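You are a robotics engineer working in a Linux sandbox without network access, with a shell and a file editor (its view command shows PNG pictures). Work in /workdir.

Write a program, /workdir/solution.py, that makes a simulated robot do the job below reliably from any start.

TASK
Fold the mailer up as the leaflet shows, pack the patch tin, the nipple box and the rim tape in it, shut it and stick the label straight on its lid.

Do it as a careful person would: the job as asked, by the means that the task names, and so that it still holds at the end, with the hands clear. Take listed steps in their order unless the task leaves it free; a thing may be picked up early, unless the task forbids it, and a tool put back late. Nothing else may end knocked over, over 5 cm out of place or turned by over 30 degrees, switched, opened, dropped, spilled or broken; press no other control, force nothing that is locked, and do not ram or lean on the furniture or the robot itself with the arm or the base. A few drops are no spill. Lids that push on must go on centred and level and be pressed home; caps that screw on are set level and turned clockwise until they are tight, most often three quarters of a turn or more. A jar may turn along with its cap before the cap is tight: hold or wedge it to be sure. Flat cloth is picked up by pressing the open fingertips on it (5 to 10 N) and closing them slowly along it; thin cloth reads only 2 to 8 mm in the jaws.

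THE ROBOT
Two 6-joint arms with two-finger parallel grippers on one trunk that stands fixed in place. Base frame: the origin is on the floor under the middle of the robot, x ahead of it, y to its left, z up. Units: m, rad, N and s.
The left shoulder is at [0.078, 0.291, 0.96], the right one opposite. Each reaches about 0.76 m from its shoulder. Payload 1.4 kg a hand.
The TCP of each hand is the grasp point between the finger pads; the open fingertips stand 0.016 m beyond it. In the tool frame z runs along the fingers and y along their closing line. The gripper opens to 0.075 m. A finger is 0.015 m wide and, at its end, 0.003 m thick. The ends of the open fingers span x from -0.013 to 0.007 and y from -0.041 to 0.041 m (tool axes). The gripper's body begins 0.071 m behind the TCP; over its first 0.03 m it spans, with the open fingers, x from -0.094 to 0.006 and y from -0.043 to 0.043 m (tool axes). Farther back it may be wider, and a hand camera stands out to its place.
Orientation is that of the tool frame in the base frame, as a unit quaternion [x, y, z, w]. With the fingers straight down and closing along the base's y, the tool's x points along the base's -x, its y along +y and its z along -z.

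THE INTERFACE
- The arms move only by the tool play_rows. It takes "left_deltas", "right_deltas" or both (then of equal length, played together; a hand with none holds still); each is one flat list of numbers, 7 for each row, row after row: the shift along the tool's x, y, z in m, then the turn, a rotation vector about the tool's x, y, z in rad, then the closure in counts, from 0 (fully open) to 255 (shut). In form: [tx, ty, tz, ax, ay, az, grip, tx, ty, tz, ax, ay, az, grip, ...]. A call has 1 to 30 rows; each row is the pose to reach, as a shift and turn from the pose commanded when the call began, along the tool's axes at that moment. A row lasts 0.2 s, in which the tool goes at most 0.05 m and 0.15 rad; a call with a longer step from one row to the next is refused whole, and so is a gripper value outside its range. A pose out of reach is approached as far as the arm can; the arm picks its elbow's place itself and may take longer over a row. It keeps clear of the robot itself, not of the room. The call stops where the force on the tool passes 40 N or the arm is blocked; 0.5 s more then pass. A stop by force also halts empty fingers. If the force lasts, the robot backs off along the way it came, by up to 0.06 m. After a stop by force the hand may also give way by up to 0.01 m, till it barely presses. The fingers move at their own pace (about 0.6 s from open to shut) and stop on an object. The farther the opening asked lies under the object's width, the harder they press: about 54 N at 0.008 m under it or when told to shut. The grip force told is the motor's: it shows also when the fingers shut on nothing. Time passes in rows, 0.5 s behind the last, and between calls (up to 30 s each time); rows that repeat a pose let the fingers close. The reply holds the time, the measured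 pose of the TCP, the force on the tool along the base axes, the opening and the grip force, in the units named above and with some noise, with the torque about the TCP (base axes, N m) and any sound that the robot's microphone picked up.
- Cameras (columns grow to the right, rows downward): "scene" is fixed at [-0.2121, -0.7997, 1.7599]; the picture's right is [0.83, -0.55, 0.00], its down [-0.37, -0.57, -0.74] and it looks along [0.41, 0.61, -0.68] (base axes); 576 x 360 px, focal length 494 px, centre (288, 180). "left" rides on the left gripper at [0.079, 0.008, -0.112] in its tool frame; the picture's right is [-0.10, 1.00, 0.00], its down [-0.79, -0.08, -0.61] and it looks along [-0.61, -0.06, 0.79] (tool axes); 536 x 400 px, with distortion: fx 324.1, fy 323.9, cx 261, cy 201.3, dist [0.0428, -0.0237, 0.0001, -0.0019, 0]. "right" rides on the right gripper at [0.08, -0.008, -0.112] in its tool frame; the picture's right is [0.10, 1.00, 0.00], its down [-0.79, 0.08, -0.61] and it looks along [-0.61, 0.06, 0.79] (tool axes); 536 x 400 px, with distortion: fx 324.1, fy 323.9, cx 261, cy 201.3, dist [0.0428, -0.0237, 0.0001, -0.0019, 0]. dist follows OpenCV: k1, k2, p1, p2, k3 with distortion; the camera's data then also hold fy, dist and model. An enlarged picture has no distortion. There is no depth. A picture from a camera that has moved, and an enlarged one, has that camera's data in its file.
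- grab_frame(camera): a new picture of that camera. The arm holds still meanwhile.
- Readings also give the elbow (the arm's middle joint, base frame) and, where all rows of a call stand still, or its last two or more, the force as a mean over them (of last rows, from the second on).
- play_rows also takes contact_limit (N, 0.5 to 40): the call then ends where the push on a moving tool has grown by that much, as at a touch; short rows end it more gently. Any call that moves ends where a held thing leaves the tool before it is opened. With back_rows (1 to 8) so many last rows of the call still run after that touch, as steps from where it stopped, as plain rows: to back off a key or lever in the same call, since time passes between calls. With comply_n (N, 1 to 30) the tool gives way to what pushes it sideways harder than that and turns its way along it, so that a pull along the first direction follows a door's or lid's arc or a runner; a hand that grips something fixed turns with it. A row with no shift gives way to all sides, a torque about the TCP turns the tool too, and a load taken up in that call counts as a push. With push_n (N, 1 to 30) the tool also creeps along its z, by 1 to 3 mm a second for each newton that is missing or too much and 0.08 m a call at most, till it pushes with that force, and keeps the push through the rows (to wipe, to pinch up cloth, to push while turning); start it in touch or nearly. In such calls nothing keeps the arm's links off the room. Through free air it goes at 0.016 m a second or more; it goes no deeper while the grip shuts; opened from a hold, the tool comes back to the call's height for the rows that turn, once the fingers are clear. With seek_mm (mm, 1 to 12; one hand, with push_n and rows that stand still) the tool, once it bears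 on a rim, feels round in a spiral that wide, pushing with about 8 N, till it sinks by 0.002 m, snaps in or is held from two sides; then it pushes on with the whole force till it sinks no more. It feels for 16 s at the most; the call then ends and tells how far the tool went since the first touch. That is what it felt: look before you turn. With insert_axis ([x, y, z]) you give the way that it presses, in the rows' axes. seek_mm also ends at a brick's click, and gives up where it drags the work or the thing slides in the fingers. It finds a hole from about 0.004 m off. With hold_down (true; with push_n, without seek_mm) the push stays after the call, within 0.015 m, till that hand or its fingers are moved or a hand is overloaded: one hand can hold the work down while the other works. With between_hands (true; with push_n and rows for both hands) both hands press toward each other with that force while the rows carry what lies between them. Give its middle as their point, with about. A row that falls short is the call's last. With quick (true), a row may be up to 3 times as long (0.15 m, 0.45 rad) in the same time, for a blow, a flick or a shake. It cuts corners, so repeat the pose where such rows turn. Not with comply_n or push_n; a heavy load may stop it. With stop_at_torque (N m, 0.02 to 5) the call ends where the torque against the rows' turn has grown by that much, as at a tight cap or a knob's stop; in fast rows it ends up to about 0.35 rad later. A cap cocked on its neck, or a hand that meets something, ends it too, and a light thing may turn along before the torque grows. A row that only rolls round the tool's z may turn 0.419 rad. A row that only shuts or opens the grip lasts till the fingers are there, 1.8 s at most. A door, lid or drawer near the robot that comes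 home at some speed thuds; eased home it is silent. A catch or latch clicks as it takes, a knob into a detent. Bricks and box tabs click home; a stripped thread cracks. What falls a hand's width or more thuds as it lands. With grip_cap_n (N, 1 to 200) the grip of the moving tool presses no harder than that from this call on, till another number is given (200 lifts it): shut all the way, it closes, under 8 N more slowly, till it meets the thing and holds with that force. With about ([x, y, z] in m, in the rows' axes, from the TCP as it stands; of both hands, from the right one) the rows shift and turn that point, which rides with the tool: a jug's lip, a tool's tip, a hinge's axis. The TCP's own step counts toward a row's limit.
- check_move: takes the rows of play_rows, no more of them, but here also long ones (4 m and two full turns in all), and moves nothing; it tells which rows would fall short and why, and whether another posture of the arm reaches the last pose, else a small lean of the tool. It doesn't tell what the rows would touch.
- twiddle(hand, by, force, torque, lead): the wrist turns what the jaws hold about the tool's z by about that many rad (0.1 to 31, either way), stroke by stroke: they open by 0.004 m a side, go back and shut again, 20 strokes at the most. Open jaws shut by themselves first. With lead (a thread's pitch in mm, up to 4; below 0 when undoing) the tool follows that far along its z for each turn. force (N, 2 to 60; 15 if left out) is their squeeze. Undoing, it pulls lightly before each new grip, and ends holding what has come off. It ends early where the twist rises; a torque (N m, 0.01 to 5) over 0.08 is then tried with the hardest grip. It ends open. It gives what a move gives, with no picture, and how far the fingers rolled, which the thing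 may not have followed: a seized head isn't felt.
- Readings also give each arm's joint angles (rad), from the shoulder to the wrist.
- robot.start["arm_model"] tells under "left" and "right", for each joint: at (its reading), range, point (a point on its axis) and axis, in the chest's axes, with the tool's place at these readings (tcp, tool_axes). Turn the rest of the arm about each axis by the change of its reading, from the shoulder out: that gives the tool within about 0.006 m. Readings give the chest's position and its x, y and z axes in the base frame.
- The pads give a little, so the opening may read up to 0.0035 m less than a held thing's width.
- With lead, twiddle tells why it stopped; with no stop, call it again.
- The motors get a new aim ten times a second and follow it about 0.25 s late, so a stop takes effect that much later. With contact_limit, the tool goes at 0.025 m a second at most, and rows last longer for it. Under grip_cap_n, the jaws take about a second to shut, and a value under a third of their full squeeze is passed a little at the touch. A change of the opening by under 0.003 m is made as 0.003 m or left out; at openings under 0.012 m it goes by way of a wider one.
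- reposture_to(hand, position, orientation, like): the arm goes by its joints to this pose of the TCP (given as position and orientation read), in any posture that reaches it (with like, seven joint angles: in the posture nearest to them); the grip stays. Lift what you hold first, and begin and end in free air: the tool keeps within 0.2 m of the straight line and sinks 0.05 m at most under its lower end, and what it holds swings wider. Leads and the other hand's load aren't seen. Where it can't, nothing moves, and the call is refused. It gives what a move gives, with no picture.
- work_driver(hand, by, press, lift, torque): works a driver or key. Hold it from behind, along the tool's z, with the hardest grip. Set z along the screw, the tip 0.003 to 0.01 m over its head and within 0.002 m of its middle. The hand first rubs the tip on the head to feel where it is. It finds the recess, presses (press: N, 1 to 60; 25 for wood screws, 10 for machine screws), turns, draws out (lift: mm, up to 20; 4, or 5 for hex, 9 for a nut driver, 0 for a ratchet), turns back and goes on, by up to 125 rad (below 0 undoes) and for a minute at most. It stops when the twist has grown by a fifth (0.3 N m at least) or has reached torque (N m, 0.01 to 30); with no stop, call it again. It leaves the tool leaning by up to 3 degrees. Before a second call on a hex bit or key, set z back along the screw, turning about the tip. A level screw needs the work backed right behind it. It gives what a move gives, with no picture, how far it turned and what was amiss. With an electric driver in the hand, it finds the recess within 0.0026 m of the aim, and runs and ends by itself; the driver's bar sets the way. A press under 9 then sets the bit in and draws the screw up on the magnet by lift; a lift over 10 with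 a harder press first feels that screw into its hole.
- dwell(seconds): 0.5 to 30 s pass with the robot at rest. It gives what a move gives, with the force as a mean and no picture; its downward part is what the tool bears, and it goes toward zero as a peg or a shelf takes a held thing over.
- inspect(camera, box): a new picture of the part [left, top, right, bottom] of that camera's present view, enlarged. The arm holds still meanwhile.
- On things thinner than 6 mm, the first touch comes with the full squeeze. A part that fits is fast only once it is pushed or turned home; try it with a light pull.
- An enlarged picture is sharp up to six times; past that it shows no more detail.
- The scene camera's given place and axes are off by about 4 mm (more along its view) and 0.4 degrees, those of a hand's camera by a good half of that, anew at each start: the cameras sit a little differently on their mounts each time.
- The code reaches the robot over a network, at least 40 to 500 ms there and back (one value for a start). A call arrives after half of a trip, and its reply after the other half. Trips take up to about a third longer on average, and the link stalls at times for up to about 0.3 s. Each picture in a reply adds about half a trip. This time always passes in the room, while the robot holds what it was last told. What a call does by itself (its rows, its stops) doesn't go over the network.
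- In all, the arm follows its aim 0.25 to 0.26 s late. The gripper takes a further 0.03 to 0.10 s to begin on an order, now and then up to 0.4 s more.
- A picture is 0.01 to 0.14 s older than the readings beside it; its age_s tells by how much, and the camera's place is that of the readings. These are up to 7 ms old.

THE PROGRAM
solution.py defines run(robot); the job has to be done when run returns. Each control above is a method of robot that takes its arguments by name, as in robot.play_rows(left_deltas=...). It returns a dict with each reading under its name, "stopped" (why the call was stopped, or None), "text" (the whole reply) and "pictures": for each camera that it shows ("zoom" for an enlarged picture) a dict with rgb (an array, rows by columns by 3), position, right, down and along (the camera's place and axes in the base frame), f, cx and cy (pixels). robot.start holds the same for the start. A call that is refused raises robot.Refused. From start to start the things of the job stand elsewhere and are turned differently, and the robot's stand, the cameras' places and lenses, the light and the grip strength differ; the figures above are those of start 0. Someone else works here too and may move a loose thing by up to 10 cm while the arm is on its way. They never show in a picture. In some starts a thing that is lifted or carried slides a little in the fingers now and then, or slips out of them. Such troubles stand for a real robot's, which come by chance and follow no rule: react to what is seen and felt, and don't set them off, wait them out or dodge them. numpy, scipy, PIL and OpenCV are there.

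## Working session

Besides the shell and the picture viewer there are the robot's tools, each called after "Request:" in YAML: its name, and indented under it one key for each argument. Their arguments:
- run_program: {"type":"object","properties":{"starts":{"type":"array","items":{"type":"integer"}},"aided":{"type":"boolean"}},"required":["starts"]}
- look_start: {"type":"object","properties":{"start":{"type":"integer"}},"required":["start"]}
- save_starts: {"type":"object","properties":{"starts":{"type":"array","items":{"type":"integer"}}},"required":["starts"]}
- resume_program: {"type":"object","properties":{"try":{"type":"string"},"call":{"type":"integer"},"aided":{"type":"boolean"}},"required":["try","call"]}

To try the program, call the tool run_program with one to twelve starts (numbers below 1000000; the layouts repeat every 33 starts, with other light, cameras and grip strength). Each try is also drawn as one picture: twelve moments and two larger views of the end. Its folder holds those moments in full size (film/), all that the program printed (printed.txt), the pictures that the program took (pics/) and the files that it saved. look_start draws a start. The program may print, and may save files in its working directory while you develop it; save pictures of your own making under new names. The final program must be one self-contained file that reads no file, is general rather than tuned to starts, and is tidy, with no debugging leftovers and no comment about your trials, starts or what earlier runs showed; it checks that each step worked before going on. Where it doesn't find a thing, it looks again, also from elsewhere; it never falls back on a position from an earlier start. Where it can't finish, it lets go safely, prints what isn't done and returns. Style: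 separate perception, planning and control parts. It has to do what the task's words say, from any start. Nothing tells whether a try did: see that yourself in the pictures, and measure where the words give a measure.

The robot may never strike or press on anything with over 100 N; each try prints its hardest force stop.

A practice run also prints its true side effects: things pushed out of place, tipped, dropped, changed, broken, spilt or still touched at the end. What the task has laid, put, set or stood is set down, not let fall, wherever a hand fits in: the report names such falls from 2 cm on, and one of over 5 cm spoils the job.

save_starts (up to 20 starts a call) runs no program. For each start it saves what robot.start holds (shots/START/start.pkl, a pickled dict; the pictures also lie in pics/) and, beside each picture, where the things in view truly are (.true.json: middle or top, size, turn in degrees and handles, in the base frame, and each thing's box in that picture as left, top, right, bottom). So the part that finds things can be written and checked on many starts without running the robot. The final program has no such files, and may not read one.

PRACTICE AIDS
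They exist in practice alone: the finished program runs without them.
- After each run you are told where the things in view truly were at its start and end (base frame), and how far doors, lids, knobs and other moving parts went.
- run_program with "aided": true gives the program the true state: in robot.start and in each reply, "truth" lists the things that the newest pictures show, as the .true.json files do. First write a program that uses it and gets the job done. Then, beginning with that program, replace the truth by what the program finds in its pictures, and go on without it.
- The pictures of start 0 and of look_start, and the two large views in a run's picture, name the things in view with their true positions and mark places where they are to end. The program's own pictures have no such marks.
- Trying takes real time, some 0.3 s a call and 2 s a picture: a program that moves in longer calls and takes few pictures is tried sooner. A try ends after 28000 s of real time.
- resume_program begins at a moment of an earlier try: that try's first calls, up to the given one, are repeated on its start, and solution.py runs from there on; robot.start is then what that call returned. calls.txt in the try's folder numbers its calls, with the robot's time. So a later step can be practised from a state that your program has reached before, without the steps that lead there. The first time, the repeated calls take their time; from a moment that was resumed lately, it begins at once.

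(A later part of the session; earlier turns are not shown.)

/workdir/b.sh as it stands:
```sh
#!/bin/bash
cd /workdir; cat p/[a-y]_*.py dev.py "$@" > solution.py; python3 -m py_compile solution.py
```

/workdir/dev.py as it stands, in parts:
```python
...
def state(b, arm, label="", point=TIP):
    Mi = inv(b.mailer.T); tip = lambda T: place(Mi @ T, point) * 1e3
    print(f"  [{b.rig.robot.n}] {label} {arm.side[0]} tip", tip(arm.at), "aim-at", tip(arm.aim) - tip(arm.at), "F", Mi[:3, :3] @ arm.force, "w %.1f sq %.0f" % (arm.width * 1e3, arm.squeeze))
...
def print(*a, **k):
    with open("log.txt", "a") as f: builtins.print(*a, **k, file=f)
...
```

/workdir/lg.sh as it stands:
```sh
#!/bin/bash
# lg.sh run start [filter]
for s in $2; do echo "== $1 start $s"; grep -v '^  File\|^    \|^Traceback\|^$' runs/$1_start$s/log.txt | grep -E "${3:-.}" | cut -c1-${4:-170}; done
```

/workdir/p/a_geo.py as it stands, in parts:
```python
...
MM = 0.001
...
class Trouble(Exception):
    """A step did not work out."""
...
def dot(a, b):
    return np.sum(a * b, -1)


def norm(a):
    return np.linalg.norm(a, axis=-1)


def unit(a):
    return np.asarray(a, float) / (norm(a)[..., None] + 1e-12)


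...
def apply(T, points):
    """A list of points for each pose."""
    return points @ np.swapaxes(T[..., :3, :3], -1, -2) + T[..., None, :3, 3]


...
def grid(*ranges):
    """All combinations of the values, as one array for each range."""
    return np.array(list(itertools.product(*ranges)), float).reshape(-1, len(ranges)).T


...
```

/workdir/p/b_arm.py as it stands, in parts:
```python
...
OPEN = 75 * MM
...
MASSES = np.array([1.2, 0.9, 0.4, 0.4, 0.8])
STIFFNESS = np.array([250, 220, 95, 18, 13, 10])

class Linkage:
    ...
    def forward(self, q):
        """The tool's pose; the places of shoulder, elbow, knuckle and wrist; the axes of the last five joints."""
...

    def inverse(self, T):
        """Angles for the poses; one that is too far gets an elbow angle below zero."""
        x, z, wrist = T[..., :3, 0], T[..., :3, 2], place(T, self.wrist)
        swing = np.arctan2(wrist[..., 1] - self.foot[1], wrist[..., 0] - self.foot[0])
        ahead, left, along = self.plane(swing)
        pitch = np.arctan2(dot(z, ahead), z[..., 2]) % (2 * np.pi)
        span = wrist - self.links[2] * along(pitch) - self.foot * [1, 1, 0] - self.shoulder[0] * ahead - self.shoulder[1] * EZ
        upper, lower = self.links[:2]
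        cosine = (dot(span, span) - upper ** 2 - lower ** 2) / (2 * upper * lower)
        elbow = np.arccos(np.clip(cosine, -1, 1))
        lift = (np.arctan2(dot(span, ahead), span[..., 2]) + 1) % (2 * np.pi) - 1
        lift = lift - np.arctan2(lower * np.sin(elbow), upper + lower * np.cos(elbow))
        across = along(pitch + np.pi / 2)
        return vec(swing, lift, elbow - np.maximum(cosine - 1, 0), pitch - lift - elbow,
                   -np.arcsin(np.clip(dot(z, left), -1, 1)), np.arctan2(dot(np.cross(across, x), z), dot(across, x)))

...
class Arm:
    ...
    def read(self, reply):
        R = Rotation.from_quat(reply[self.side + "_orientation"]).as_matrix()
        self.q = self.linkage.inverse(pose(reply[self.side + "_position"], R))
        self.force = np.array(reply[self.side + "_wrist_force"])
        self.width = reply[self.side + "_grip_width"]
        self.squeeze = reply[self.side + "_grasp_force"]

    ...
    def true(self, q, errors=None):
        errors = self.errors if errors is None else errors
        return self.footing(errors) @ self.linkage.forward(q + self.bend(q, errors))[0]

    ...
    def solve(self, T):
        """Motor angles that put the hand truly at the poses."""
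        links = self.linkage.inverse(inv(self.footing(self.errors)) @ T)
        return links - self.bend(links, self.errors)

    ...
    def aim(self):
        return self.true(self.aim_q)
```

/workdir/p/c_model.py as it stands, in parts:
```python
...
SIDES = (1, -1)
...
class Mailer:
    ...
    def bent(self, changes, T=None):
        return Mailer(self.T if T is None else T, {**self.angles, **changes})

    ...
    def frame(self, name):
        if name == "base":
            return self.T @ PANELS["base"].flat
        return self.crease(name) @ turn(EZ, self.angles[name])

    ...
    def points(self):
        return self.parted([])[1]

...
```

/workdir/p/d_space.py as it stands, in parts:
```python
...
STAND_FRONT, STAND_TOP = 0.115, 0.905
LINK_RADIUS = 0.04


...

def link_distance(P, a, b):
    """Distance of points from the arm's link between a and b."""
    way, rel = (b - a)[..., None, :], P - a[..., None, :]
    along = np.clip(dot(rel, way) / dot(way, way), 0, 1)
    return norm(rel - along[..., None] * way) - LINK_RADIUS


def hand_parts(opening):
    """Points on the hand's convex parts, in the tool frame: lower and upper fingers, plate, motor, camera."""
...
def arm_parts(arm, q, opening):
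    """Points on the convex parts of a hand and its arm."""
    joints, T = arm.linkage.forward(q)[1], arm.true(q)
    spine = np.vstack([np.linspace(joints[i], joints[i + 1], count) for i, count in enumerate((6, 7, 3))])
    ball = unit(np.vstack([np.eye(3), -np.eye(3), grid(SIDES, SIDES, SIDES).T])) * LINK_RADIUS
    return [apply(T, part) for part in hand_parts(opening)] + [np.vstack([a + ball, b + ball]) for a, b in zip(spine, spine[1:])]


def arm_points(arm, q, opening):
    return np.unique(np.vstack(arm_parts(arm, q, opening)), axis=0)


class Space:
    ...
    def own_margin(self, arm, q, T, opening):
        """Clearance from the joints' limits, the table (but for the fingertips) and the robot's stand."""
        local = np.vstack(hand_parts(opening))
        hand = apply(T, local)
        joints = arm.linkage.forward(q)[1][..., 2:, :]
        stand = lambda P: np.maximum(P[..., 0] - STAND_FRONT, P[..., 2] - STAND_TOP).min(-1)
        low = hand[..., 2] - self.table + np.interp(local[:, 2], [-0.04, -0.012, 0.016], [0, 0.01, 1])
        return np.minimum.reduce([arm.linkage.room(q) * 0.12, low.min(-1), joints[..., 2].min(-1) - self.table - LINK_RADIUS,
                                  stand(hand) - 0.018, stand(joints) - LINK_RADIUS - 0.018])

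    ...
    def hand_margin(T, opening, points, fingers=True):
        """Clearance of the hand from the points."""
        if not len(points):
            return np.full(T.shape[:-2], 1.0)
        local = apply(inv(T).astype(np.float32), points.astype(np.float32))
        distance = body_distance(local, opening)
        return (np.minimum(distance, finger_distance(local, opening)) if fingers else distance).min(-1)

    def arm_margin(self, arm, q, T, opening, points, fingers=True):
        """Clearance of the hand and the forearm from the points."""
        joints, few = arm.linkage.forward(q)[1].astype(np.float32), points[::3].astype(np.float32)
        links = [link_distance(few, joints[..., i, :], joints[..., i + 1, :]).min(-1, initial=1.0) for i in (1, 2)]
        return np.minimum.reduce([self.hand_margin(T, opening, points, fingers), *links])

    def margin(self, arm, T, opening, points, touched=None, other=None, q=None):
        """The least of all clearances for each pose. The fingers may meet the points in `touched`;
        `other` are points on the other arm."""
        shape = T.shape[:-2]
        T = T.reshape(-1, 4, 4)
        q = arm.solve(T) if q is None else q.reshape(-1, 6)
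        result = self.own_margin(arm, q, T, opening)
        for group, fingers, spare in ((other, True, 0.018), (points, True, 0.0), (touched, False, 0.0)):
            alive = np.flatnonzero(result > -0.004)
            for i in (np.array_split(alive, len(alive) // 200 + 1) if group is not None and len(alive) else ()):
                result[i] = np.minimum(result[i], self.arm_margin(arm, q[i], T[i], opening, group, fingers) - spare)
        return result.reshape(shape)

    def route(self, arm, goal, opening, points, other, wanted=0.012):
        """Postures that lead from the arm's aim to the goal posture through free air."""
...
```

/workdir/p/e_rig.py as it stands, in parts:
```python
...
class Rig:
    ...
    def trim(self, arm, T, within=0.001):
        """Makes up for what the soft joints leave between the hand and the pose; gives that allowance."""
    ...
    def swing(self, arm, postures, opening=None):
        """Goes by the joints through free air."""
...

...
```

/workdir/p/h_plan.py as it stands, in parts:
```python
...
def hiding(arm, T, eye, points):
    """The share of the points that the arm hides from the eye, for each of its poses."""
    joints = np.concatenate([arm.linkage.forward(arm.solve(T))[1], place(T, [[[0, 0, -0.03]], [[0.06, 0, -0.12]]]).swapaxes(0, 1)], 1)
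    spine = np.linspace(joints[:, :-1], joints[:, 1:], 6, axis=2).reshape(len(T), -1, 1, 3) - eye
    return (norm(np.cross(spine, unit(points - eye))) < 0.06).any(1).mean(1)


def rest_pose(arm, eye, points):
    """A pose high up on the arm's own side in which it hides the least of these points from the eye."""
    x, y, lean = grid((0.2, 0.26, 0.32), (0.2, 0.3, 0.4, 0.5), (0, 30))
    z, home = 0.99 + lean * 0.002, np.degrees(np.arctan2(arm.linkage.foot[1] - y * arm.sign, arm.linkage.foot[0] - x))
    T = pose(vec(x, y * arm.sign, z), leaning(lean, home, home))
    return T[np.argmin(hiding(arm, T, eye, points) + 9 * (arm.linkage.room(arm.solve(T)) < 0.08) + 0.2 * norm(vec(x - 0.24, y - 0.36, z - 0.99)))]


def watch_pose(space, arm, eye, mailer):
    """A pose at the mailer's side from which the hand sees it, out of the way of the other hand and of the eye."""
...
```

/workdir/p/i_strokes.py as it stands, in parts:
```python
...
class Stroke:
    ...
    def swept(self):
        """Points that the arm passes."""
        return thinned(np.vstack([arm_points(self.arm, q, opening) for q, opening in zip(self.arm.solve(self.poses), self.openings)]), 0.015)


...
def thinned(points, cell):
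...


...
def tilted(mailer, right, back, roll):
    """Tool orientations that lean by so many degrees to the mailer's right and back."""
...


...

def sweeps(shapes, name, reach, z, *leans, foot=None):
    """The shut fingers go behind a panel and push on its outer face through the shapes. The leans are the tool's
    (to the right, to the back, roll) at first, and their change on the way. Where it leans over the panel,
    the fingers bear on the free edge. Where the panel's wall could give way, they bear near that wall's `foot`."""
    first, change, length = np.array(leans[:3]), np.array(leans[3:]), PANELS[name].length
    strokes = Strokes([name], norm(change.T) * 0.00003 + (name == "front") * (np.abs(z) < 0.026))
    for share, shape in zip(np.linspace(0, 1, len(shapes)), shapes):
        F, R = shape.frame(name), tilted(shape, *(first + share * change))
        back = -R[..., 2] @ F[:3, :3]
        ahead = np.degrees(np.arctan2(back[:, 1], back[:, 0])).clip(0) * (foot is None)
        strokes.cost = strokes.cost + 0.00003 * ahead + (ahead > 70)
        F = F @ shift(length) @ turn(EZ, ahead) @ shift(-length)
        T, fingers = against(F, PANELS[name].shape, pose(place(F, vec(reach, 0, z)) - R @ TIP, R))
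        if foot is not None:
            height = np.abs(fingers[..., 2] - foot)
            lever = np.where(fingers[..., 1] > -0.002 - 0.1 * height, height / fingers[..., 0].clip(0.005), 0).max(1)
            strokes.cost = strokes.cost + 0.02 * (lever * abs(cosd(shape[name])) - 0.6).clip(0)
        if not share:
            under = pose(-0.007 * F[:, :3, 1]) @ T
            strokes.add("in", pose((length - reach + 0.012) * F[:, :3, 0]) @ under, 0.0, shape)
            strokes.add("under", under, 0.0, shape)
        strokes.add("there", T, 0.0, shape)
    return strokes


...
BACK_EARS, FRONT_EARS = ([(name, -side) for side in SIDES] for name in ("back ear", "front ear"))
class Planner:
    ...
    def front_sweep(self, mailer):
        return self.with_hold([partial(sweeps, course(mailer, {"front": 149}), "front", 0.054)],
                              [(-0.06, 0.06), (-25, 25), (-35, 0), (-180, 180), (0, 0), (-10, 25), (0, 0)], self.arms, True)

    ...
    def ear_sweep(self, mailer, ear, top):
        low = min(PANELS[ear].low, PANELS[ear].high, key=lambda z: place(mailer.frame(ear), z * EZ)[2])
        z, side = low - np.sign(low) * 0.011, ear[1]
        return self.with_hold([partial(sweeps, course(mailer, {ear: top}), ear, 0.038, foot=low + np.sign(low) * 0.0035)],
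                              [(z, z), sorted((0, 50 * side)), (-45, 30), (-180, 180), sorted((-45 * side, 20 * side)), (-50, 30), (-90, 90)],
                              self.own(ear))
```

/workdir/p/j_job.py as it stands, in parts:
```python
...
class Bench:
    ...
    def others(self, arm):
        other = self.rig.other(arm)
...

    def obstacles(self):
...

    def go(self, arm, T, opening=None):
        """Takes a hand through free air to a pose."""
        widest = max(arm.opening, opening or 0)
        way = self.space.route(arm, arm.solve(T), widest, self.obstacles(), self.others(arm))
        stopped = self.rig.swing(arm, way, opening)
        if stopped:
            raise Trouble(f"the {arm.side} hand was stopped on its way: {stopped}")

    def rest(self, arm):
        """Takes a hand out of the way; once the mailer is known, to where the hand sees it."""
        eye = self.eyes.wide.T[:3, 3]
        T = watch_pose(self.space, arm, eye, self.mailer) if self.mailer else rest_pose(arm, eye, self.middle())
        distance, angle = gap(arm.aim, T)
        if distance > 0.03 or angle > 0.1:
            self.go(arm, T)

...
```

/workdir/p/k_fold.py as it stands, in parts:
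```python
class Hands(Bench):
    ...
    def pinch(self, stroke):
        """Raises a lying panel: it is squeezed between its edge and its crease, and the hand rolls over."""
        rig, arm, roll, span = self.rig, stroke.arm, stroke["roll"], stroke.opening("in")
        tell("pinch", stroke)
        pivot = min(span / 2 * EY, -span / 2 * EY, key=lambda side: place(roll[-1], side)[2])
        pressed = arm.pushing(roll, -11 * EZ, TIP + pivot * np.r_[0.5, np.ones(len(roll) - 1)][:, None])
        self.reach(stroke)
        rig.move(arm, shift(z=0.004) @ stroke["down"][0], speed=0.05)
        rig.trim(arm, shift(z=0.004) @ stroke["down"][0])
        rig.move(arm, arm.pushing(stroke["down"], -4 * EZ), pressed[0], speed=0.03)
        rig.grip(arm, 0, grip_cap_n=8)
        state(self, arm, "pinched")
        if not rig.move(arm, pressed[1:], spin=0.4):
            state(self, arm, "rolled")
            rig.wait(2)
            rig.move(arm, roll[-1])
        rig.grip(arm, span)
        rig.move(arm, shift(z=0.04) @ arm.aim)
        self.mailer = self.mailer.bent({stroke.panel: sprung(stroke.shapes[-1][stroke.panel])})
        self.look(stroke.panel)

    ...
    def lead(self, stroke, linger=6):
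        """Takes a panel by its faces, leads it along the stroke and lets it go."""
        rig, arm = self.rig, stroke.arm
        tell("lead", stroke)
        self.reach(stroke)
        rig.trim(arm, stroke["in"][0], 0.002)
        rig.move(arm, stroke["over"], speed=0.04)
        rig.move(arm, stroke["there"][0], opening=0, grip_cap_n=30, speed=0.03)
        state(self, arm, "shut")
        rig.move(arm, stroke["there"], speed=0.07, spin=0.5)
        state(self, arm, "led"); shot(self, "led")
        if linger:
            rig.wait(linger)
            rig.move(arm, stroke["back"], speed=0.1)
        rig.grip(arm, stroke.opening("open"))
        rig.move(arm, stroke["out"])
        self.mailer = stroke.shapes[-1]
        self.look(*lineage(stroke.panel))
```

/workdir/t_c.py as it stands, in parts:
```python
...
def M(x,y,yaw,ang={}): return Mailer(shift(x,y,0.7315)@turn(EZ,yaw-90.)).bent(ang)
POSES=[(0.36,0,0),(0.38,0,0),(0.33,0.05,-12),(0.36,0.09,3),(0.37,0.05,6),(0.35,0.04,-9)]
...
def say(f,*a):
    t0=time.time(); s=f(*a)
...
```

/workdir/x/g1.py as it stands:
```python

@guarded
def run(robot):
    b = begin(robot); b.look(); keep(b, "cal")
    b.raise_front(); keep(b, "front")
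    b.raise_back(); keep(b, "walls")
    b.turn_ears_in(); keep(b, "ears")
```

```bash
cd /workdir && python3 - <<'E'
s=open('p/b_arm.py').read()
s=s.replace('''    def inverse(self, T):''','''    def bones(self, q):
        """Both ends of upper arm, elbow, forearm, knuckle, wrist motor and hand motor; BONE_RADII tells how thick they are."""
        T, joints, ways = self.forward(q)
        shoulder, elbow, knuckle, wrist = np.moveaxis(joints, -2, 0)
        line = unit(knuckle - elbow)
        corner = elbow + 0.014 * line + 0.058 * np.cross(line, ways[..., 0, :])
        return (np.stack([shoulder, elbow, corner, knuckle, wrist, wrist], -2),
                np.stack([elbow, corner, knuckle, wrist, wrist - 0.07 * ways[..., 3, :], wrist + 0.05 * T[..., :3, 2]], -2))

    def inverse(self, T):''')
s=s.replace('''STIFFNESS = ''','''BONE_RADII = np.array([40, 40, 44, 38, 36, 32]) * MM
STIFFNESS = ''')
open('p/b_arm.py','w').write(s)
s=open('p/d_space.py').read()
s=s.replace("LINK_RADIUS = 0.04\n","")
s=s.replace('''def link_distance(P, a, b):
    """Distance of points from the arm's link between a and b."""
    way, rel = (b - a)[..., None, :], P - a[..., None, :]
    along = np.clip(dot(rel, way) / dot(way, way), 0, 1)
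    return norm(rel - along[..., None] * way) - LINK_RADIUS
''','''def line_distance(P, a, b):
    """The least distance of the points from each line between a and b."""
    way = b - a
    length = dot(way, way)[..., None]
    ahead = way @ P.T - dot(way, a)[..., None]
    along = np.clip(ahead / length, 0, 1)
    squares = dot(P, P) - 2 * a @ P.T + dot(a, a)[..., None] + along * (along * length - 2 * ahead)
    return np.sqrt(squares.min(-1, initial=1.0).clip(0))
''')
a=s.index('    joints, T = arm.linkage.forward(q)[1], arm.true(q)'); e=s.index('def arm_points')
s=s[:a]+'''    ball, T = unit(np.vstack([np.eye(3), -np.eye(3), grid(SIDES, SIDES, SIDES).T])), arm.true(q)
    parts = [apply(T, part) for part in hand_parts(opening)]
    for a, b, radius in zip(*arm.linkage.bones(q), BONE_RADII):
        spine = np.linspace(a, b, 2 + int(norm(b - a) / 0.035))
        parts += [np.vstack([c + radius * ball, d + radius * ball]) for c, d in zip(spine, spine[1:])]
    return parts


'''+s[e:]
s=s.replace("joints = arm.linkage.forward(q)[1][..., 2:, :]","joints = arm.linkage.bones(q)[1][..., 2:, :]")
s=s.replace("joints[..., 2].min(-1) - self.table - LINK_RADIUS,","(joints[..., 2] - BONE_RADII[2:]).min(-1) - self.table,").replace("stand(joints) - LINK_RADIUS - 0.018","stand(joints) - 0.058")
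a=s.index('        """Clearance of the hand and the forearm'); e=s.index('    def margin(')
s=s[:a]+'''        """Clearance of the hand and the arm from the points."""
        bones = line_distance(points, *arm.linkage.bones(q)) - BONE_RADII
        return np.minimum(self.hand_margin(T, opening, points, fingers), bones.min(-1))

'''+s[e:]
open('p/d_space.py','w').write(s)
s=open('p/h_plan.py').read()
a=s.index('    joints = np.concatenate([arm.linkage.forward(arm.solve(T))'); e=s.index('def rest_pose')
s=s[:a]+'''    starts, ends = arm.linkage.bones(arm.solve(T))
    spine = np.concatenate([np.linspace(starts, ends, 5, axis=2).reshape(len(T), -1, 3), apply(T, grid((-0.05, 0.03), [0], (-0.1, -0.04)).T)], 1)
    return (norm(np.cross(spine[:, :, None] - eye, unit(points - eye))) < 0.055).any(1).mean(1)


'''+s[e:]
open('p/h_plan.py','w').write(s)
s=open('p/j_job.py').read()
a=s.index('        widest = max('); e=s.index('    def rest(')
s=s[:a]+'''        for wanted in (0.012, 0.02, 0.03):
            way = self.space.route(arm, arm.solve(T), max(arm.opening, opening or 0), self.obstacles(), self.others(arm), wanted)
            stopped = self.rig.swing(arm, way, opening)
            if not stopped:
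                return
        raise Trouble(f"the {arm.side} hand was stopped on its way: {stopped}")

'''+s[e:]
open('p/j_job.py','w').write(s)
s=open('p/i_strokes.py').read()
s=s.replace("zip(self.arm.solve(self.poses), self.openings)]), 0.015)","zip(self.arm.solve(self.poses), self.openings)]), 0.02)")
s=s.replace('''def sweeps(shapes, name, reach, z, *leans, foot=None):''','''def sweeps(shapes, name, reaches, z, *leans, foot=None):''')
s=s.replace('''        F, R = shape.frame(name), tilted(shape, *(first + share * change))
''','''        F, R, reach = shape.frame(name), tilted(shape, *(first + share * change)), np.interp(share, (0, 0.6, 1), reaches)
''')
s=s.replace('"front", 0.054)]','"front", [0.054] * 3)]').replace("ear, 0.038, foot=","ear, (0.04, 0.034, 0.042), foot=").replace("low - np.sign(low) * 0.011","low - np.sign(low) * 0.009").replace("- 0.6).clip(0)","- 0.5).clip(0)")
open('p/i_strokes.py','w').write(s)
E
cat > t_meet2.py <<'E'
exec(open('/workdir/t_meet.py').read().split("def frames")[0])
v=np.array([b.space.arm_margin(B,q,B.linkage.forward(q)[0],op,thinned(arm_points(A,qa,OPEN),0.02)) for s,B,q,op,A,qa in S])
print('hit',np.sort(v[sg>0])[::-1][:14]*1e3); print('free',np.sort(v[sg<0])[:10]*1e3, np.median(v[sg>0]))
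m=M(0.341,0.023,3.6,{"front":82,"back":79})
for a in (L,R): a.aim_q=a.solve(watch_pose(b.space,a,b.eyes.wide.T[:3,3],m)); print(a.aim[:3,3],a.aim[:3,2])
for ear in BACK_EARS+FRONT_EARS:
    s=say(PL.ear_sweep,m,ear,138)
    if s: print('     cost',s.strokes.cost[s.index]); m=m.bent({ear:78})
for x,y,w in POSES[:3]+[(0.33,0.03,0),(0.34,0.03,0)]:
    m=M(x,y,w); print(x,y,w); say(PL.front_start,m); say(PL.back_start,m.bent({"front":84}))
E
python3 t_meet2.py
```

```text
hit [14.733 13.047 12.683 12.364 12.309 10.406 10.123  9.926  9.463  8.415  8.321  7.942  7.648  7.283]
free [-14.931 -13.101 -12.882 -12.453 -11.845 -11.236 -11.169 -10.508 -10.281 -10.158] 0.0009978646239356508
[0.191 0.213 0.981] [ 0.379 -0.449 -0.809]
[ 0.291 -0.167  0.981] [ 0.122  0.388 -0.914]
   left beL [-0.019, -45, -18, -93, 9, -0.462, 75] room 15 | right base [0.052, -0.03, 0.0, 9, 0.369] room 17 0.8s
     cost 0.003307482148522307
   right beR [0.019, 46, -29, -97, -11, 12, -63] room 16 | left base [-0.149, -0.001, 65, -2, 0.288] room 16 0.8s
     cost 0.0024617547421309565
   left feL [0.019, -35, 18, 16, -8, -23, -53] room 8 | right base [0.099, -0.03, 0.0, 9, 0.371] room 17 0.8s
     cost 0.00355819925167355
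   right feR [-0.019, 39, -2, -103, 18, -23, -6] room 11 | left base [-0.007, -0.031, 180, -9, -0.154] room 15 0.9s
     cost 0.0013575175671466358
0.36 0 0
   right front [-0.061, -7, -0.282] room 16  1.6s
   left beL [-0.004, -16, -0.318] room 16  1.3s
0.38 0 0
   right front [-0.065, -10, -0.145] room 12  1.5s
   left beL [0.002, -20, -0.646] room 14  1.5s
0.33 0.05 -12
   right front [-0.059, -6, -0.45] room 16  1.1s
   none  0.6s
0.33 0.03 0
   left front [0.053, 0.055, 0.521] room 16  1.7s
   left beL [-0.012, -7, -1] room 16  1.4s
0.34 0.03 0
   left front [0.062, 2, 0.274] room 16  1.6s
   left beL [-0.012, -8, -0.743] room 16  1.2s
```

```bash
cd /workdir && python3 - <<'E'
s=open('p/k_fold.py').read()
s=s.replace('''speed=0.07, spin=0.5)
        state(self, arm, "led")''','''speed=0.07, spin=0.5)
        rig.trim(arm, stroke["there"][-1], 0.003)
        state(self, arm, "led")''')
s=s.replace('''        state(self, arm, "shut")\n''','').replace('''        state(self, arm, "pinched")\n''','')
open('p/k_fold.py','w').write(s)
E
./b.sh x/g1.py
```

```text
(no output)
```

Request:
run_program:
  starts: [0,4,15,23]
  aided: true

```text
start 0: the program ran to its end; ended at 185 s after 96 calls; force stops 4, the hardest at 55 N; side effects: none; picture: runs/039_start0/film.png
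truly, at the start (base frame, m): mailer middle [0.38, 0.17, 0.731], turned -66.0 degrees; patch tin middle [0.483, -0.129, 0.742], turned -5.0 degrees; mailer inside top [0.383, 0.172, 0.733], turned -66.0 degrees; nipple box middle [0.474, -0.2, 0.742], turned -14.0 degrees; rim tape middle [0.458, -0.272, 0.742], turned -9.0 degrees; label middle [0.353, 0.492, 0.805], turned -124.0 degrees; mailer front wall middle [0.295, 0.133, 0.731], turned to 0.0 degrees (shut 90.0, open 0.0); mailer left front ear middle [0.251, 0.234, 0.731], turned to -0.0 degrees (shut 90.0, open 0.0); mailer right front ear middle [0.34, 0.033, 0.731], turned to -0.0 degrees (shut 90.0, open 0.0); mailer left outer wall middle [0.329, 0.285, 0.731], turned to -0.0 degrees (shut 90.0, open 0.0); mailer left wall top middle [0.313, 0.321, 0.731], turned to 0.0 degrees (shut 90.0, open 0.0); mailer right outer wall middle [0.43, 0.056, 0.731], turned to -0.0 degrees (shut 90.0, open 0.0); mailer back wall middle [0.465, 0.208, 0.731], turned to -0.0 degrees (shut 90.0, open 0.0); mailer left back ear middle [0.419, 0.308, 0.731], turned to 0.0 degrees (shut 90.0, open 0.0); mailer left inner wall middle [0.298, 0.357, 0.731], turned to 0.0 degrees (shut 90.0, open 0.0); mailer right wall top middle [0.446, 0.019, 0.731], turned to 0.0 degrees (shut 90.0, open 0.0)
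truly, at the end (base frame, m): mailer middle [0.455, 0.222, 0.731], turned -48.0 degrees; patch tin middle [0.483, -0.129, 0.742], turned -5.0 degrees; mailer inside top [0.458, 0.225, 0.733], turned -48.0 degrees; nipple box middle [0.474, -0.2, 0.742], turned -14.0 degrees; rim tape middle [0.458, -0.272, 0.742], turned -9.0 degrees; label middle [0.353, 0.492, 0.805], turned -124.0 degrees; mailer right outer wall middle [0.539, 0.129, 0.732], turned to 0.0 degrees (shut 90.0, open 0.0); mailer back wall middle [0.524, 0.284, 0.731], turned to -0.0 degrees (shut 90.0, open 0.0); mailer right back ear middle [0.597, 0.202, 0.732], turned to 0.0 degrees (shut 90.0, open 0.0); mailer right wall top middle [0.565, 0.1, 0.732], turned to -0.0 degrees (shut 90.0, open 0.0); mailer front wall middle [0.388, 0.162, 0.746], turned to 23.5 degrees (shut 90.0, open 0.0); mailer right front ear middle [0.463, 0.081, 0.746], turned to 0.0 degrees (shut 90.0, open 0.0); mailer right inner wall middle [0.591, 0.07, 0.732], turned to -0.0 degrees (shut 90.0, open 0.0); mailer left front ear middle [0.315, 0.244, 0.746], turned to 0.0 degrees (shut 90.0, open 0.0); mailer right lid wing middle [0.661, 0.268, 0.732], turned to 0.1 degrees (shut 90.0, open 0.0); mailer lid middle [0.592, 0.346, 0.732], turned to 0.0 degrees (shut 90.0, open 0.0)
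truly, parts that move: mailer front wall turns from 90 (shut) to 0 (open) degrees: 0 at the start, 0 to 44.4 on the way, 23.5 at the end; mailer left front ear turns from 90 (shut) to 0 (open) degrees: -0 at the start, -0 to -0 on the way, 0 at the end; mailer right front ear turns from 90 (shut) to 0 (open) degrees: -0 at the start, -0 to -0 on the way, 0 at the end; mailer left outer wall turns from 90 (shut) to 0 (open) degrees: -0 at the start, -0 to -0 on the way, 0 at the end; mailer left wall top turns from 90 (shut) to 0 (open) degrees: 0 at the start, 0 to 0 on the way, -0 at the end; mailer right outer wall turns from 90 (shut) to 0 (open) degrees: -0 at the start, -0 to -0 on the way, 0 at the end; mailer back wall turns from 90 (shut) to 0 (open) degrees: -0 at the start, -0 to 0.4 on the way, -0 at the end; mailer left back ear turns from 90 (shut) to 0 (open) degrees: 0 at the start, 0 to 0 on the way, 0 at the end
FAILED Trouble('the right hand was stopped on its way: out of reach')
real 152 s, cpu 25 s

start 4: the program ran to its end; ended at 255 s after 131 calls; force stops 0; side effects: none; picture: runs/039_start4/film.png
truly, at the start (base frame, m): mailer middle [0.334, 0.095, 0.731], turned -122.0 degrees; patch tin middle [0.413, -0.346, 0.742], turned -125.0 degrees; mailer inside top [0.337, 0.093, 0.733], turned -122.0 degrees; nipple box middle [0.356, -0.303, 0.742], turned -134.0 degrees; rim tape middle [0.3, -0.253, 0.742], turned -129.0 degrees; label middle [0.264, 0.411, 0.805], turned -86.0 degrees; spares tray middle [0.355, -0.3, 0.736], turned -129.0 degrees; mailer right lid wing middle [0.435, -0.09, 0.731], turned to 0.0 degrees (shut 90.0, open 0.0); mailer right back ear middle [0.354, -0.047, 0.731], turned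 to 0.0 degrees (shut 90.0, open 0.0); mailer right inner wall middle [0.226, -0.078, 0.731], turned to 0.0 degrees (shut 90.0, open 0.0); mailer right wall top middle [0.247, -0.045, 0.731], turned to 0.0 degrees (shut 90.0, open 0.0); mailer right outer wall middle [0.268, -0.011, 0.731], turned to -0.0 degrees (shut 90.0, open 0.0); mailer right front ear middle [0.198, 0.05, 0.731], turned to -0.0 degrees (shut 90.0, open 0.0); mailer front wall middle [0.255, 0.144, 0.731], turned to 0.0 degrees (shut 90.0, open 0.0); mailer lid middle [0.491, -0.002, 0.731], turned to -0.0 degrees (shut 90.0, open 0.0); mailer back wall middle [0.413, 0.046, 0.731], turned to -0.0 degrees (shut 90.0, open 0.0)
truly, at the end (base frame, m): mailer middle [0.336, 0.061, 0.732], turned -84.0 degrees; patch tin middle [0.413, -0.346, 0.742], turned -125.0 degrees; mailer inside top [0.34, 0.061, 0.733], turned -84.0 degrees; nipple box middle [0.356, -0.303, 0.742], turned -134.0 degrees; rim tape middle [0.3, -0.253, 0.742], turned -129.0 degrees; label middle [0.264, 0.411, 0.805], turned -86.0 degrees; mailer right front ear middle [0.285, -0.055, 0.766], turned to -0.7 degrees (shut 90.0, open 0.0); mailer left front ear middle [0.264, 0.164, 0.766], turned to -0.7 degrees (shut 90.0, open 0.0); mailer right inner wall middle [0.356, -0.142, 0.732], turned to -0.0 degrees (shut 90.0, open 0.0); mailer right wall top middle [0.352, -0.103, 0.732], turned to -0.0 degrees (shut 90.0, open 0.0); mailer right outer wall middle [0.348, -0.064, 0.732], turned to 0.0 degrees (shut 90.0, open 0.0); mailer left inner wall middle [0.316, 0.264, 0.732], turned to -0.0 degrees (shut 90.0, open 0.0); mailer left wall top middle [0.319, 0.225, 0.732], turned to -0.1 degrees (shut 90.0, open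 0.0); spares tray middle [0.355, -0.3, 0.736], turned -129.0 degrees; mailer left outer wall middle [0.323, 0.185, 0.732], turned to 0.1 degrees (shut 90.0, open 0.0); mailer right back ear middle [0.428, -0.041, 0.756], turned to 0.1 degrees (shut 90.0, open 0.0)
truly, parts that move: mailer right lid wing turns from 90 (shut) to 0 (open) degrees: 0 at the start, 0 to 0.1 on the way, 0.1 at the end; mailer right back ear turns from 90 (shut) to 0 (open) degrees: 0 at the start, 0 to 0.1 on the way, 0.1 at the end; mailer right inner wall turns from 90 (shut) to 0 (open) degrees: 0 at the start, 0 to 0 on the way, -0 at the end; mailer right wall top turns from 90 (shut) to 0 (open) degrees: 0 at the start, 0 to 0 on the way, -0 at the end; mailer right outer wall turns from 90 (shut) to 0 (open) degrees: -0 at the start, -0 to 0.5 on the way, 0 at the end; mailer right front ear turns from 90 (shut) to 0 (open) degrees: -0 at the start, -0.7 to -0 on the way, -0.7 at the end; mailer front wall turns from 90 (shut) to 0 (open) degrees: 0 at the start, 0 to 142.1 on the way, 82.4 at the end; mailer lid turns from 90 (shut) to 0 (open) degrees: -0 at the start, -1.6 to 0.4 on the way, -1.5 at the end
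FAILED Trouble('the left hand was stopped on its way: out of reach')
real 257 s, cpu 28 s

start 15: the program ran to its end; ended at 456 s after 228 calls; force stops 6, the hardest at 53 N; side effects: none; picture: runs/039_start15/film.png
truly, at the start (base frame, m): mailer middle [0.409, -0.049, 0.731], turned -115.0 degrees; patch tin middle [0.408, -0.476, 0.742], turned -153.0 degrees; mailer inside top [0.413, -0.051, 0.733], turned -115.0 degrees; nipple box middle [0.379, -0.41, 0.742], turned -162.0 degrees; rim tape middle [0.354, -0.34, 0.742], turned -157.0 degrees; label middle [0.332, 0.328, 0.805], turned -93.0 degrees; blue nipple driver middle [0.412, 0.49, 0.796], turned -90.0 degrees; label feeder middle [0.369, 0.326, 0.767], turned -93.0 degrees; driver holder middle [0.41, 0.49, 0.753], turned -90.0 degrees; mailer right inner wall middle [0.323, -0.234, 0.731], turned to 0.0 degrees (shut 90.0, open 0.0); spares tray middle [0.38, -0.407, 0.736], turned -157.0 degrees; mailer right wall top middle [0.339, -0.199, 0.731], turned to 0.0 degrees (shut 90.0, open 0.0); plug rack middle [0.285, 0.53, 0.741], turned -90.0 degrees; mailer right outer wall middle [0.356, -0.163, 0.731], turned to -0.0 degrees (shut 90.0, open 0.0); mailer right back ear middle [0.446, -0.188, 0.731], turned to 0.0 degrees (shut 90.0, open 0.0); mailer right front ear middle [0.28, -0.11, 0.731], turned to -0.0 degrees (shut 90.0, open 0.0)
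truly, at the end (base frame, m): mailer middle [0.34, -0.022, 0.732], turned -81.0 degrees; patch tin middle [0.408, -0.476, 0.742], turned -153.0 degrees; mailer inside top [0.343, -0.021, 0.733], turned -81.0 degrees; nipple box middle [0.379, -0.41, 0.742], turned -162.0 degrees; rim tape middle [0.354, -0.34, 0.742], turned -157.0 degrees; label middle [0.332, 0.328, 0.805], turned -93.0 degrees; mailer right front ear middle [0.278, -0.143, 0.758], turned to -6.9 degrees (shut 90.0, open 0.0); mailer right wall top middle [0.365, -0.184, 0.732], turned to 0.1 degrees (shut 90.0, open 0.0); mailer back wall middle [0.409, -0.011, 0.766], turned to 68.6 degrees (shut 90.0, open 0.0); mailer left back ear middle [0.371, 0.074, 0.773], turned to 80.6 degrees (shut 90.0, open 0.0); mailer right outer wall middle [0.359, -0.145, 0.731], turned to -0.0 degrees (shut 90.0, open 0.0); mailer right inner wall middle [0.371, -0.223, 0.732], turned to 0.0 degrees (shut 90.0, open 0.0); mailer left front ear middle [0.268, 0.06, 0.774], turned to 73.5 degrees (shut 90.0, open 0.0); mailer front wall middle [0.262, -0.034, 0.761], turned to 53.5 degrees (shut 90.0, open 0.0); mailer lid middle [0.442, -0.006, 0.851], turned to -0.2 degrees (shut 90.0, open 0.0); mailer left outer wall middle [0.32, 0.102, 0.732], turned to 0.0 degrees (shut 90.0, open 0.0)
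truly, parts that move: mailer right inner wall turns from 90 (shut) to 0 (open) degrees: 0 at the start, 0 to 0 on the way, 0 at the end; mailer right wall top turns from 90 (shut) to 0 (open) degrees: 0 at the start, 0 to 0.1 on the way, 0.1 at the end; mailer right outer wall turns from 90 (shut) to 0 (open) degrees: -0 at the start, -0 to 1.3 on the way, -0 at the end; mailer right back ear turns from 90 (shut) to 0 (open) degrees: 0 at the start, -1.1 to 134.1 on the way, 67.9 at the end; mailer right front ear turns from 90 (shut) to 0 (open) degrees: -0 at the start, -22.9 to -0 on the way, -6.9 at the end; mailer front wall turns from 90 (shut) to 0 (open) degrees: 0 at the start, 0 to 146.5 on the way, 53.5 at the end; mailer left front ear turns from 90 (shut) to 0 (open) degrees: -0 at the start, -22.9 to 132.1 on the way, 73.5 at the end; mailer left outer wall turns from 90 (shut) to 0 (open) degrees: -0 at the start, -0.1 to 1.1 on the way, 0 at the end
FAILED Trouble('the right hand was stopped on its way: stopped in row 1 (right hand): the force on the tool passed its limit at 40 N (the readings are from after the stop); the commanded pose is now the measured one')
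real 466 s, cpu 49 s

start 23: the program ran to its end; ended at 156 s after 86 calls; force stops 0; side effects: none; picture: runs/039_start23/film.png
truly, at the start (base frame, m): mailer middle [0.489, -0.052, 0.731], turned -136.0 degrees; patch tin middle [0.436, -0.384, 0.742], turned 79.0 degrees; mailer inside top [0.491, -0.055, 0.733], turned -136.0 degrees; nipple box middle [0.506, -0.402, 0.742], turned 70.0 degrees; rim tape middle [0.576, -0.425, 0.742], turned 75.0 degrees; label middle [0.48, 0.232, 0.805], turned -82.0 degrees; blue nipple driver middle [0.512, 0.44, 0.796], turned -90.0 degrees; rim plug middle [0.367, 0.426, 0.752], turned -90.0 degrees; rim plug middle [0.403, 0.426, 0.752], turned -90.0 degrees; rim plug middle [0.367, 0.462, 0.752], turned -90.0 degrees; rim plug middle [0.403, 0.462, 0.752], turned -90.0 degrees; rim plug middle [0.367, 0.498, 0.752], turned -90.0 degrees; rim plug middle [0.403, 0.498, 0.752], turned -90.0 degrees; plug rack middle [0.385, 0.48, 0.741], turned -90.0 degrees; rim plug middle [0.367, 0.534, 0.752], turned -90.0 degrees; rim plug middle [0.403, 0.534, 0.752], turned -90.0 degrees
truly, at the end (base frame, m): mailer middle [0.337, 0.013, 0.732], turned -90.0 degrees; patch tin middle [0.436, -0.384, 0.742], turned 79.0 degrees; mailer inside top [0.341, 0.013, 0.733], turned -90.0 degrees; nipple box middle [0.506, -0.402, 0.742], turned 70.0 degrees; rim tape middle [0.576, -0.425, 0.742], turned 75.0 degrees; label middle [0.48, 0.232, 0.805], turned -82.0 degrees; mailer right front ear middle [0.275, -0.098, 0.766], turned to -0.8 degrees (shut 90.0, open 0.0); mailer left front ear middle [0.275, 0.123, 0.766], turned to -0.8 degrees (shut 90.0, open 0.0); mailer right inner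 wall middle [0.337, -0.192, 0.732], turned to -0.0 degrees (shut 90.0, open 0.0); mailer right wall top middle [0.337, -0.152, 0.732], turned to 0.0 degrees (shut 90.0, open 0.0); mailer left inner wall middle [0.337, 0.217, 0.732], turned to 0.0 degrees (shut 90.0, open 0.0); mailer left wall top middle [0.337, 0.177, 0.732], turned to 0.0 degrees (shut 90.0, open 0.0); mailer right outer wall middle [0.337, -0.112, 0.732], turned to -0.0 degrees (shut 90.0, open 0.0); mailer left outer wall middle [0.337, 0.138, 0.732], turned to 0.4 degrees (shut 90.0, open 0.0); mailer front wall middle [0.275, 0.012, 0.767], turned to 82.1 degrees (shut 90.0, open 0.0); mailer left back ear middle [0.428, 0.123, 0.732], turned to 0.3 degrees (shut 90.0, open 0.0)
truly, parts that move: mailer front wall turns from 90 (shut) to 0 (open) degrees: 0 at the start, 0 to 141.1 on the way, 82.1 at the end; mailer right front ear turns from 90 (shut) to 0 (open) degrees: -0 at the start, -9.6 to -0 on the way, -0.8 at the end; mailer right outer wall turns from 90 (shut) to 0 (open) degrees: -0 at the start, -0 to -0 on the way, -0 at the end; mailer left front ear turns from 90 (shut) to 0 (open) degrees: -0 at the start, -0.8 to -0 on the way, -0.8 at the end; mailer right wall top turns from 90 (shut) to 0 (open) degrees: 0 at the start, 0 to 0 on the way, 0 at the end; mailer back wall turns from 90 (shut) to 0 (open) degrees: -0 at the start, -0 to -0 on the way, -0 at the end; mailer left outer wall turns from 90 (shut) to 0 (open) degrees: -0 at the start, -0 to 0.4 on the way, 0.4 at the end; mailer right inner wall turns from 90 (shut) to 0 (open) degrees: 0 at the start, 0 to 0 on the way, -0 at the end
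FAILED Trouble('the right hand was stopped on its way: out of reach')
real 143 s, cpu 16 s
```

```bash
cd /workdir && ./lg.sh 039 "0 4 15 23" '^\[|rouble|TEXT|stopped|true|SAVED' 150
```

```text
== 039 start 0
[39] t=60 s1: at 389.9,165.6,22.9  0.92 
SAVED cal after call 40 t=60
[56] t=88 s2: at 389.4,165.5,22.8 front=19 0.89 
  [59] TEXT right hand out of reach, approached as far as the arm can: row 7 (row 7: the arm would meet the robot's body; short by 0.007 m and 0.0 rad
  [62] stopped: stopped in row 5 (right hand): the force on the tool passed its limit at 55 N (the readings are from after the stop); the commanded po
  [63] stopped: stopped in row 3 (right hand): the force on the tool passed its limit at 41 N (the readings are from after the stop); the commanded po
  [64] swept: true front=20 at 379.2,170.1,23.6 
  [66] stopped: stopped in row 4 (right hand): the force on the tool passed its limit at 43 N (the readings are from after the stop); the commanded po
[73] t=122 s4: at 389.2,165.3,22.8 front=20 0.89 
  [79] stopped: stopped in row 6 (right hand): the force on the tool passed its limit at 48 N (the readings are from after the stop); the commanded po
  [81] swept: true front=27 at 454.8,222.0,41.9 
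[90] t=160 s6: at 401.2,198.9,20.2 front=59 flap=5 beR=-13 wR=-11 oR=50 tR=-12 iR=-16 feL=-6 beL=23 wL=18 tL=-9 iL=-9 0.18 WRONG iL=0 tL=-0 feL=0 beL=
  [93] TEXT right hand out of reach, approached as far as the arm can: row 7 (row 7: the arm would meet the robot's body; short by 0.009 m and 0.017 r
  [94] TEXT right hand out of reach, approached as far as the arm can: row 1 (row 1: the arm would meet the robot's body; short by 0.011 m and 0.017 r
  [95] TEXT right hand out of reach, approached as far as the arm can: row 1 (row 1: the arm would meet the robot's body; short by 0.012 m and 0.017 r
<run_path>.Trouble: the right hand was stopped on its way: out of reach
== 039 start 4
[39] t=70 s1: at 345.5,94.2,-32.2  0.87 
SAVED cal after call 40 t=70
[55] t=100 s2: at 345.3,94.1,-32.2 front=26 0.85 
  [58] TEXT left hand out of reach, approached as far as the arm can: row 6 (row 6: the arm would meet the robot's body; short by 0.021 m and 0.052 ra
  [63] swept: true front=140 feL=-5 at 334.8,95.5,-32.1 
[72] t=138 s4: at 346.0,93.8,-32.4 front=82 0.83 
SAVED front after call 73 t=138
  [78] led: true front=83 at 335.4,71.2,4.3 
[84] t=159 s6: at 346.4,69.7,4.1 front=81 0.81 
[98] t=188 s7: at 345.7,70.7,3.8 front=81 beL=15 0.82 
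  [104] led: true front=83 back=67 beL=52 at 337.6,66.2,6.9 
[112] t=217 s9: at 347.7,63.8,6.3 front=81 back=31 flap=-4 beL=28 0.71 
  [119] led: true front=82 back=89 beL=35 at 335.3,58.8,6.2 
[128] t=247 s11: at 347.0,59.7,5.4 front=80 back=43 beL=28 0.72 
  [129] TEXT left hand out of reach, approached as far as the arm can: row 2 (row 2: the arm would meet the robot's body; short by 0.006 m and 0.105 r
  [130] TEXT left hand out of reach, approached as far as the arm can: row 1 (row 1: the arm would meet the robot's body; short by 0.009 m and 0.14 ra
  [131] TEXT left hand out of reach, approached as far as the arm can: row 1 (row 1: the arm would meet the robot's body; short by 0.009 m and 0.14 ra
<run_path>.Trouble: the left hand was stopped on its way: out of reach
== 039 start 15
[39] t=63 s1: at 410.3,-50.1,-25.2  0.94 
SAVED cal after call 40 t=63
[54] t=91 s2: at 410.4,-50.2,-25.2 front=26 0.91 
  [60] swept: true front=141 feR=-7 feL=-6 at 409.8,-49.6,-25.0 
[69] t=129 s4: at 411.0,-50.2,-25.2 front=84 feR=-8 feL=-7 0.83 
SAVED front after call 70 t=129
  [76] led: true front=86 feR=-8 feL=-8 at 329.1,9.3,-4.0 
[83] t=152 s6: at 330.1,8.1,-4.0 front=84 feR=-8 feL=-8 0.91 
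[96] t=181 s7: at 329.9,5.5,-4.2 front=84 feR=-8 feL=-8 0.89 
[109] t=209 s8: at 329.8,5.5,-4.3 front=84 feR=-9 feL=-8 beL=21 0.90 
  [115] led: true front=85 back=78 feL=-8 beL=49 at 334.4,-1.6,1.6 
[124] t=238 s10: at 330.0,-7.6,-0.3 front=83 back=36 lid=3 flap=-4 feR=-6 feL=-8 beL=26 0.77 
  [129] led: true front=85 back=90 feL=-8 beL=52 at 331.0,-8.9,2.4 
[137] t=265 s12: at 330.7,-19.1,3.9 front=83 back=43 flap=-4 feR=-6 feL=-8 beL=28 0.74 
  [144] led: true front=84 back=143 feL=-8 beL=-19 at 326.2,-21.3,4.0 
[153] t=305 s14: at 330.9,-19.0,4.2 front=82 back=82 feR=-10 feL=-9 0.71 
SAVED walls after call 154 t=305
  [160] swept: true front=84 back=70 feR=-8 feL=-8 beL=143 at 328.0,-18.6,4.1 
[169] t=337 s16: at 330.1,-19.4,4.0 front=82 back=70 feR=-9 beR=-4 feL=-9 beL=71 iL=3 0.73 WRONG beL=81
  [172] stopped: stopped in row 12 (right hand): the force on the tool passed its limit at 47 N (the readings are from after the stop); the commanded 
  [173] stopped: stopped in row 1 (right hand): the force on the tool passed its limit at 41 N (the readings are from after the stop); the commanded p
  [176] stopped: stopped in row 4 (right hand): the force on the tool passed its limit at 40 N (the readings are from after the stop); the commanded p
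  [178] swept: true front=84 back=68 feR=-8 beR=132 feL=-8 beL=81 at 338.4,-18.2,7.5 
[187] t=376 s18: at 350.7,-20.2,11.0 front=81 back=69 feR=-7 beR=65 feL=-10 beL=78 0.70 
  [196] swept: true front=67 back=68 feR=-6 beR=68 feL=51 beL=81 at 346.0,-22.0,12.5 
[205] t=413 s20: at 347.7,-24.2,12.5 front=65 back=69 feR=-4 beR=66 beL=77 0.76 WRONG feL=51
  [213] swept: true front=59 back=68 feR=-6 beR=68 feL=132 beL=81 at 346.0,-22.0,12.5 
[222] t=441 s22: at 347.1,-24.1,12.6 front=57 back=69 feR=-4 beR=65 feL=77 beL=78 0.75 
  [225] stopped: stopped in row 10 (right hand): the force on the tool passed its limit at 53 N (the readings are from after the stop); the commanded 
  [225] TEXT right hand out of reach, approached as far as the arm can: row 10 (row 10: the arm would meet the robot's body; short by 0.021 m and 0.10
  [226] stopped: stopped in row 2 (right hand): the force on the tool passed its limit at 47 N (the readings are from after the stop); the commanded p
  [226] TEXT right hand out of reach, approached as far as the arm can: row 2 (row 2: the arm would meet the robot's body; short by 0.015 m and 0.087 
  [227] stopped: stopped in row 1 (right hand): the force on the tool passed its limit at 40 N (the readings are from after the stop); the commanded p
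  [227] TEXT right hand out of reach, approached as far as the arm can: row 1 (row 1: the arm would meet the robot's body; short by 0.02 m and 0.052 r
<run_path>.Trouble: the right hand was stopped on its way: stopped in row 1 (right hand): the force on the tool passed its limit at 40 N (the readings
== 039 start 23
[39] t=64 s1: at 496.3,-56.0,-46.8  0.87 
SAVED cal after call 40 t=64
[56] t=93 s2: at 495.9,-55.6,-47.0 front=26 0.88 
  [63] swept: true front=139 feR=-4 at 488.7,-52.1,-46.7 
[72] t=130 s4: at 496.2,-55.6,-47.0 front=81 0.83 
SAVED front after call 73 t=130
  [80] led: true front=82 at 336.8,12.7,0.0 
  [84] TEXT right hand out of reach, approached as far as the arm can: row 5 (row 5: the arm would meet the robot's body; short by 0.023 m and 0.017 r
  [85] TEXT right hand out of reach, approached as far as the arm can: row 1 (row 1: the arm would meet the robot's body; short by 0.024 m and 0.017 r
  [86] TEXT right hand out of reach, approached as far as the arm can: row 1 (row 1: the arm would meet the robot's body; short by 0.025 m and 0.017 r
<run_path>.Trouble: the right hand was stopped on its way: out of reach
```

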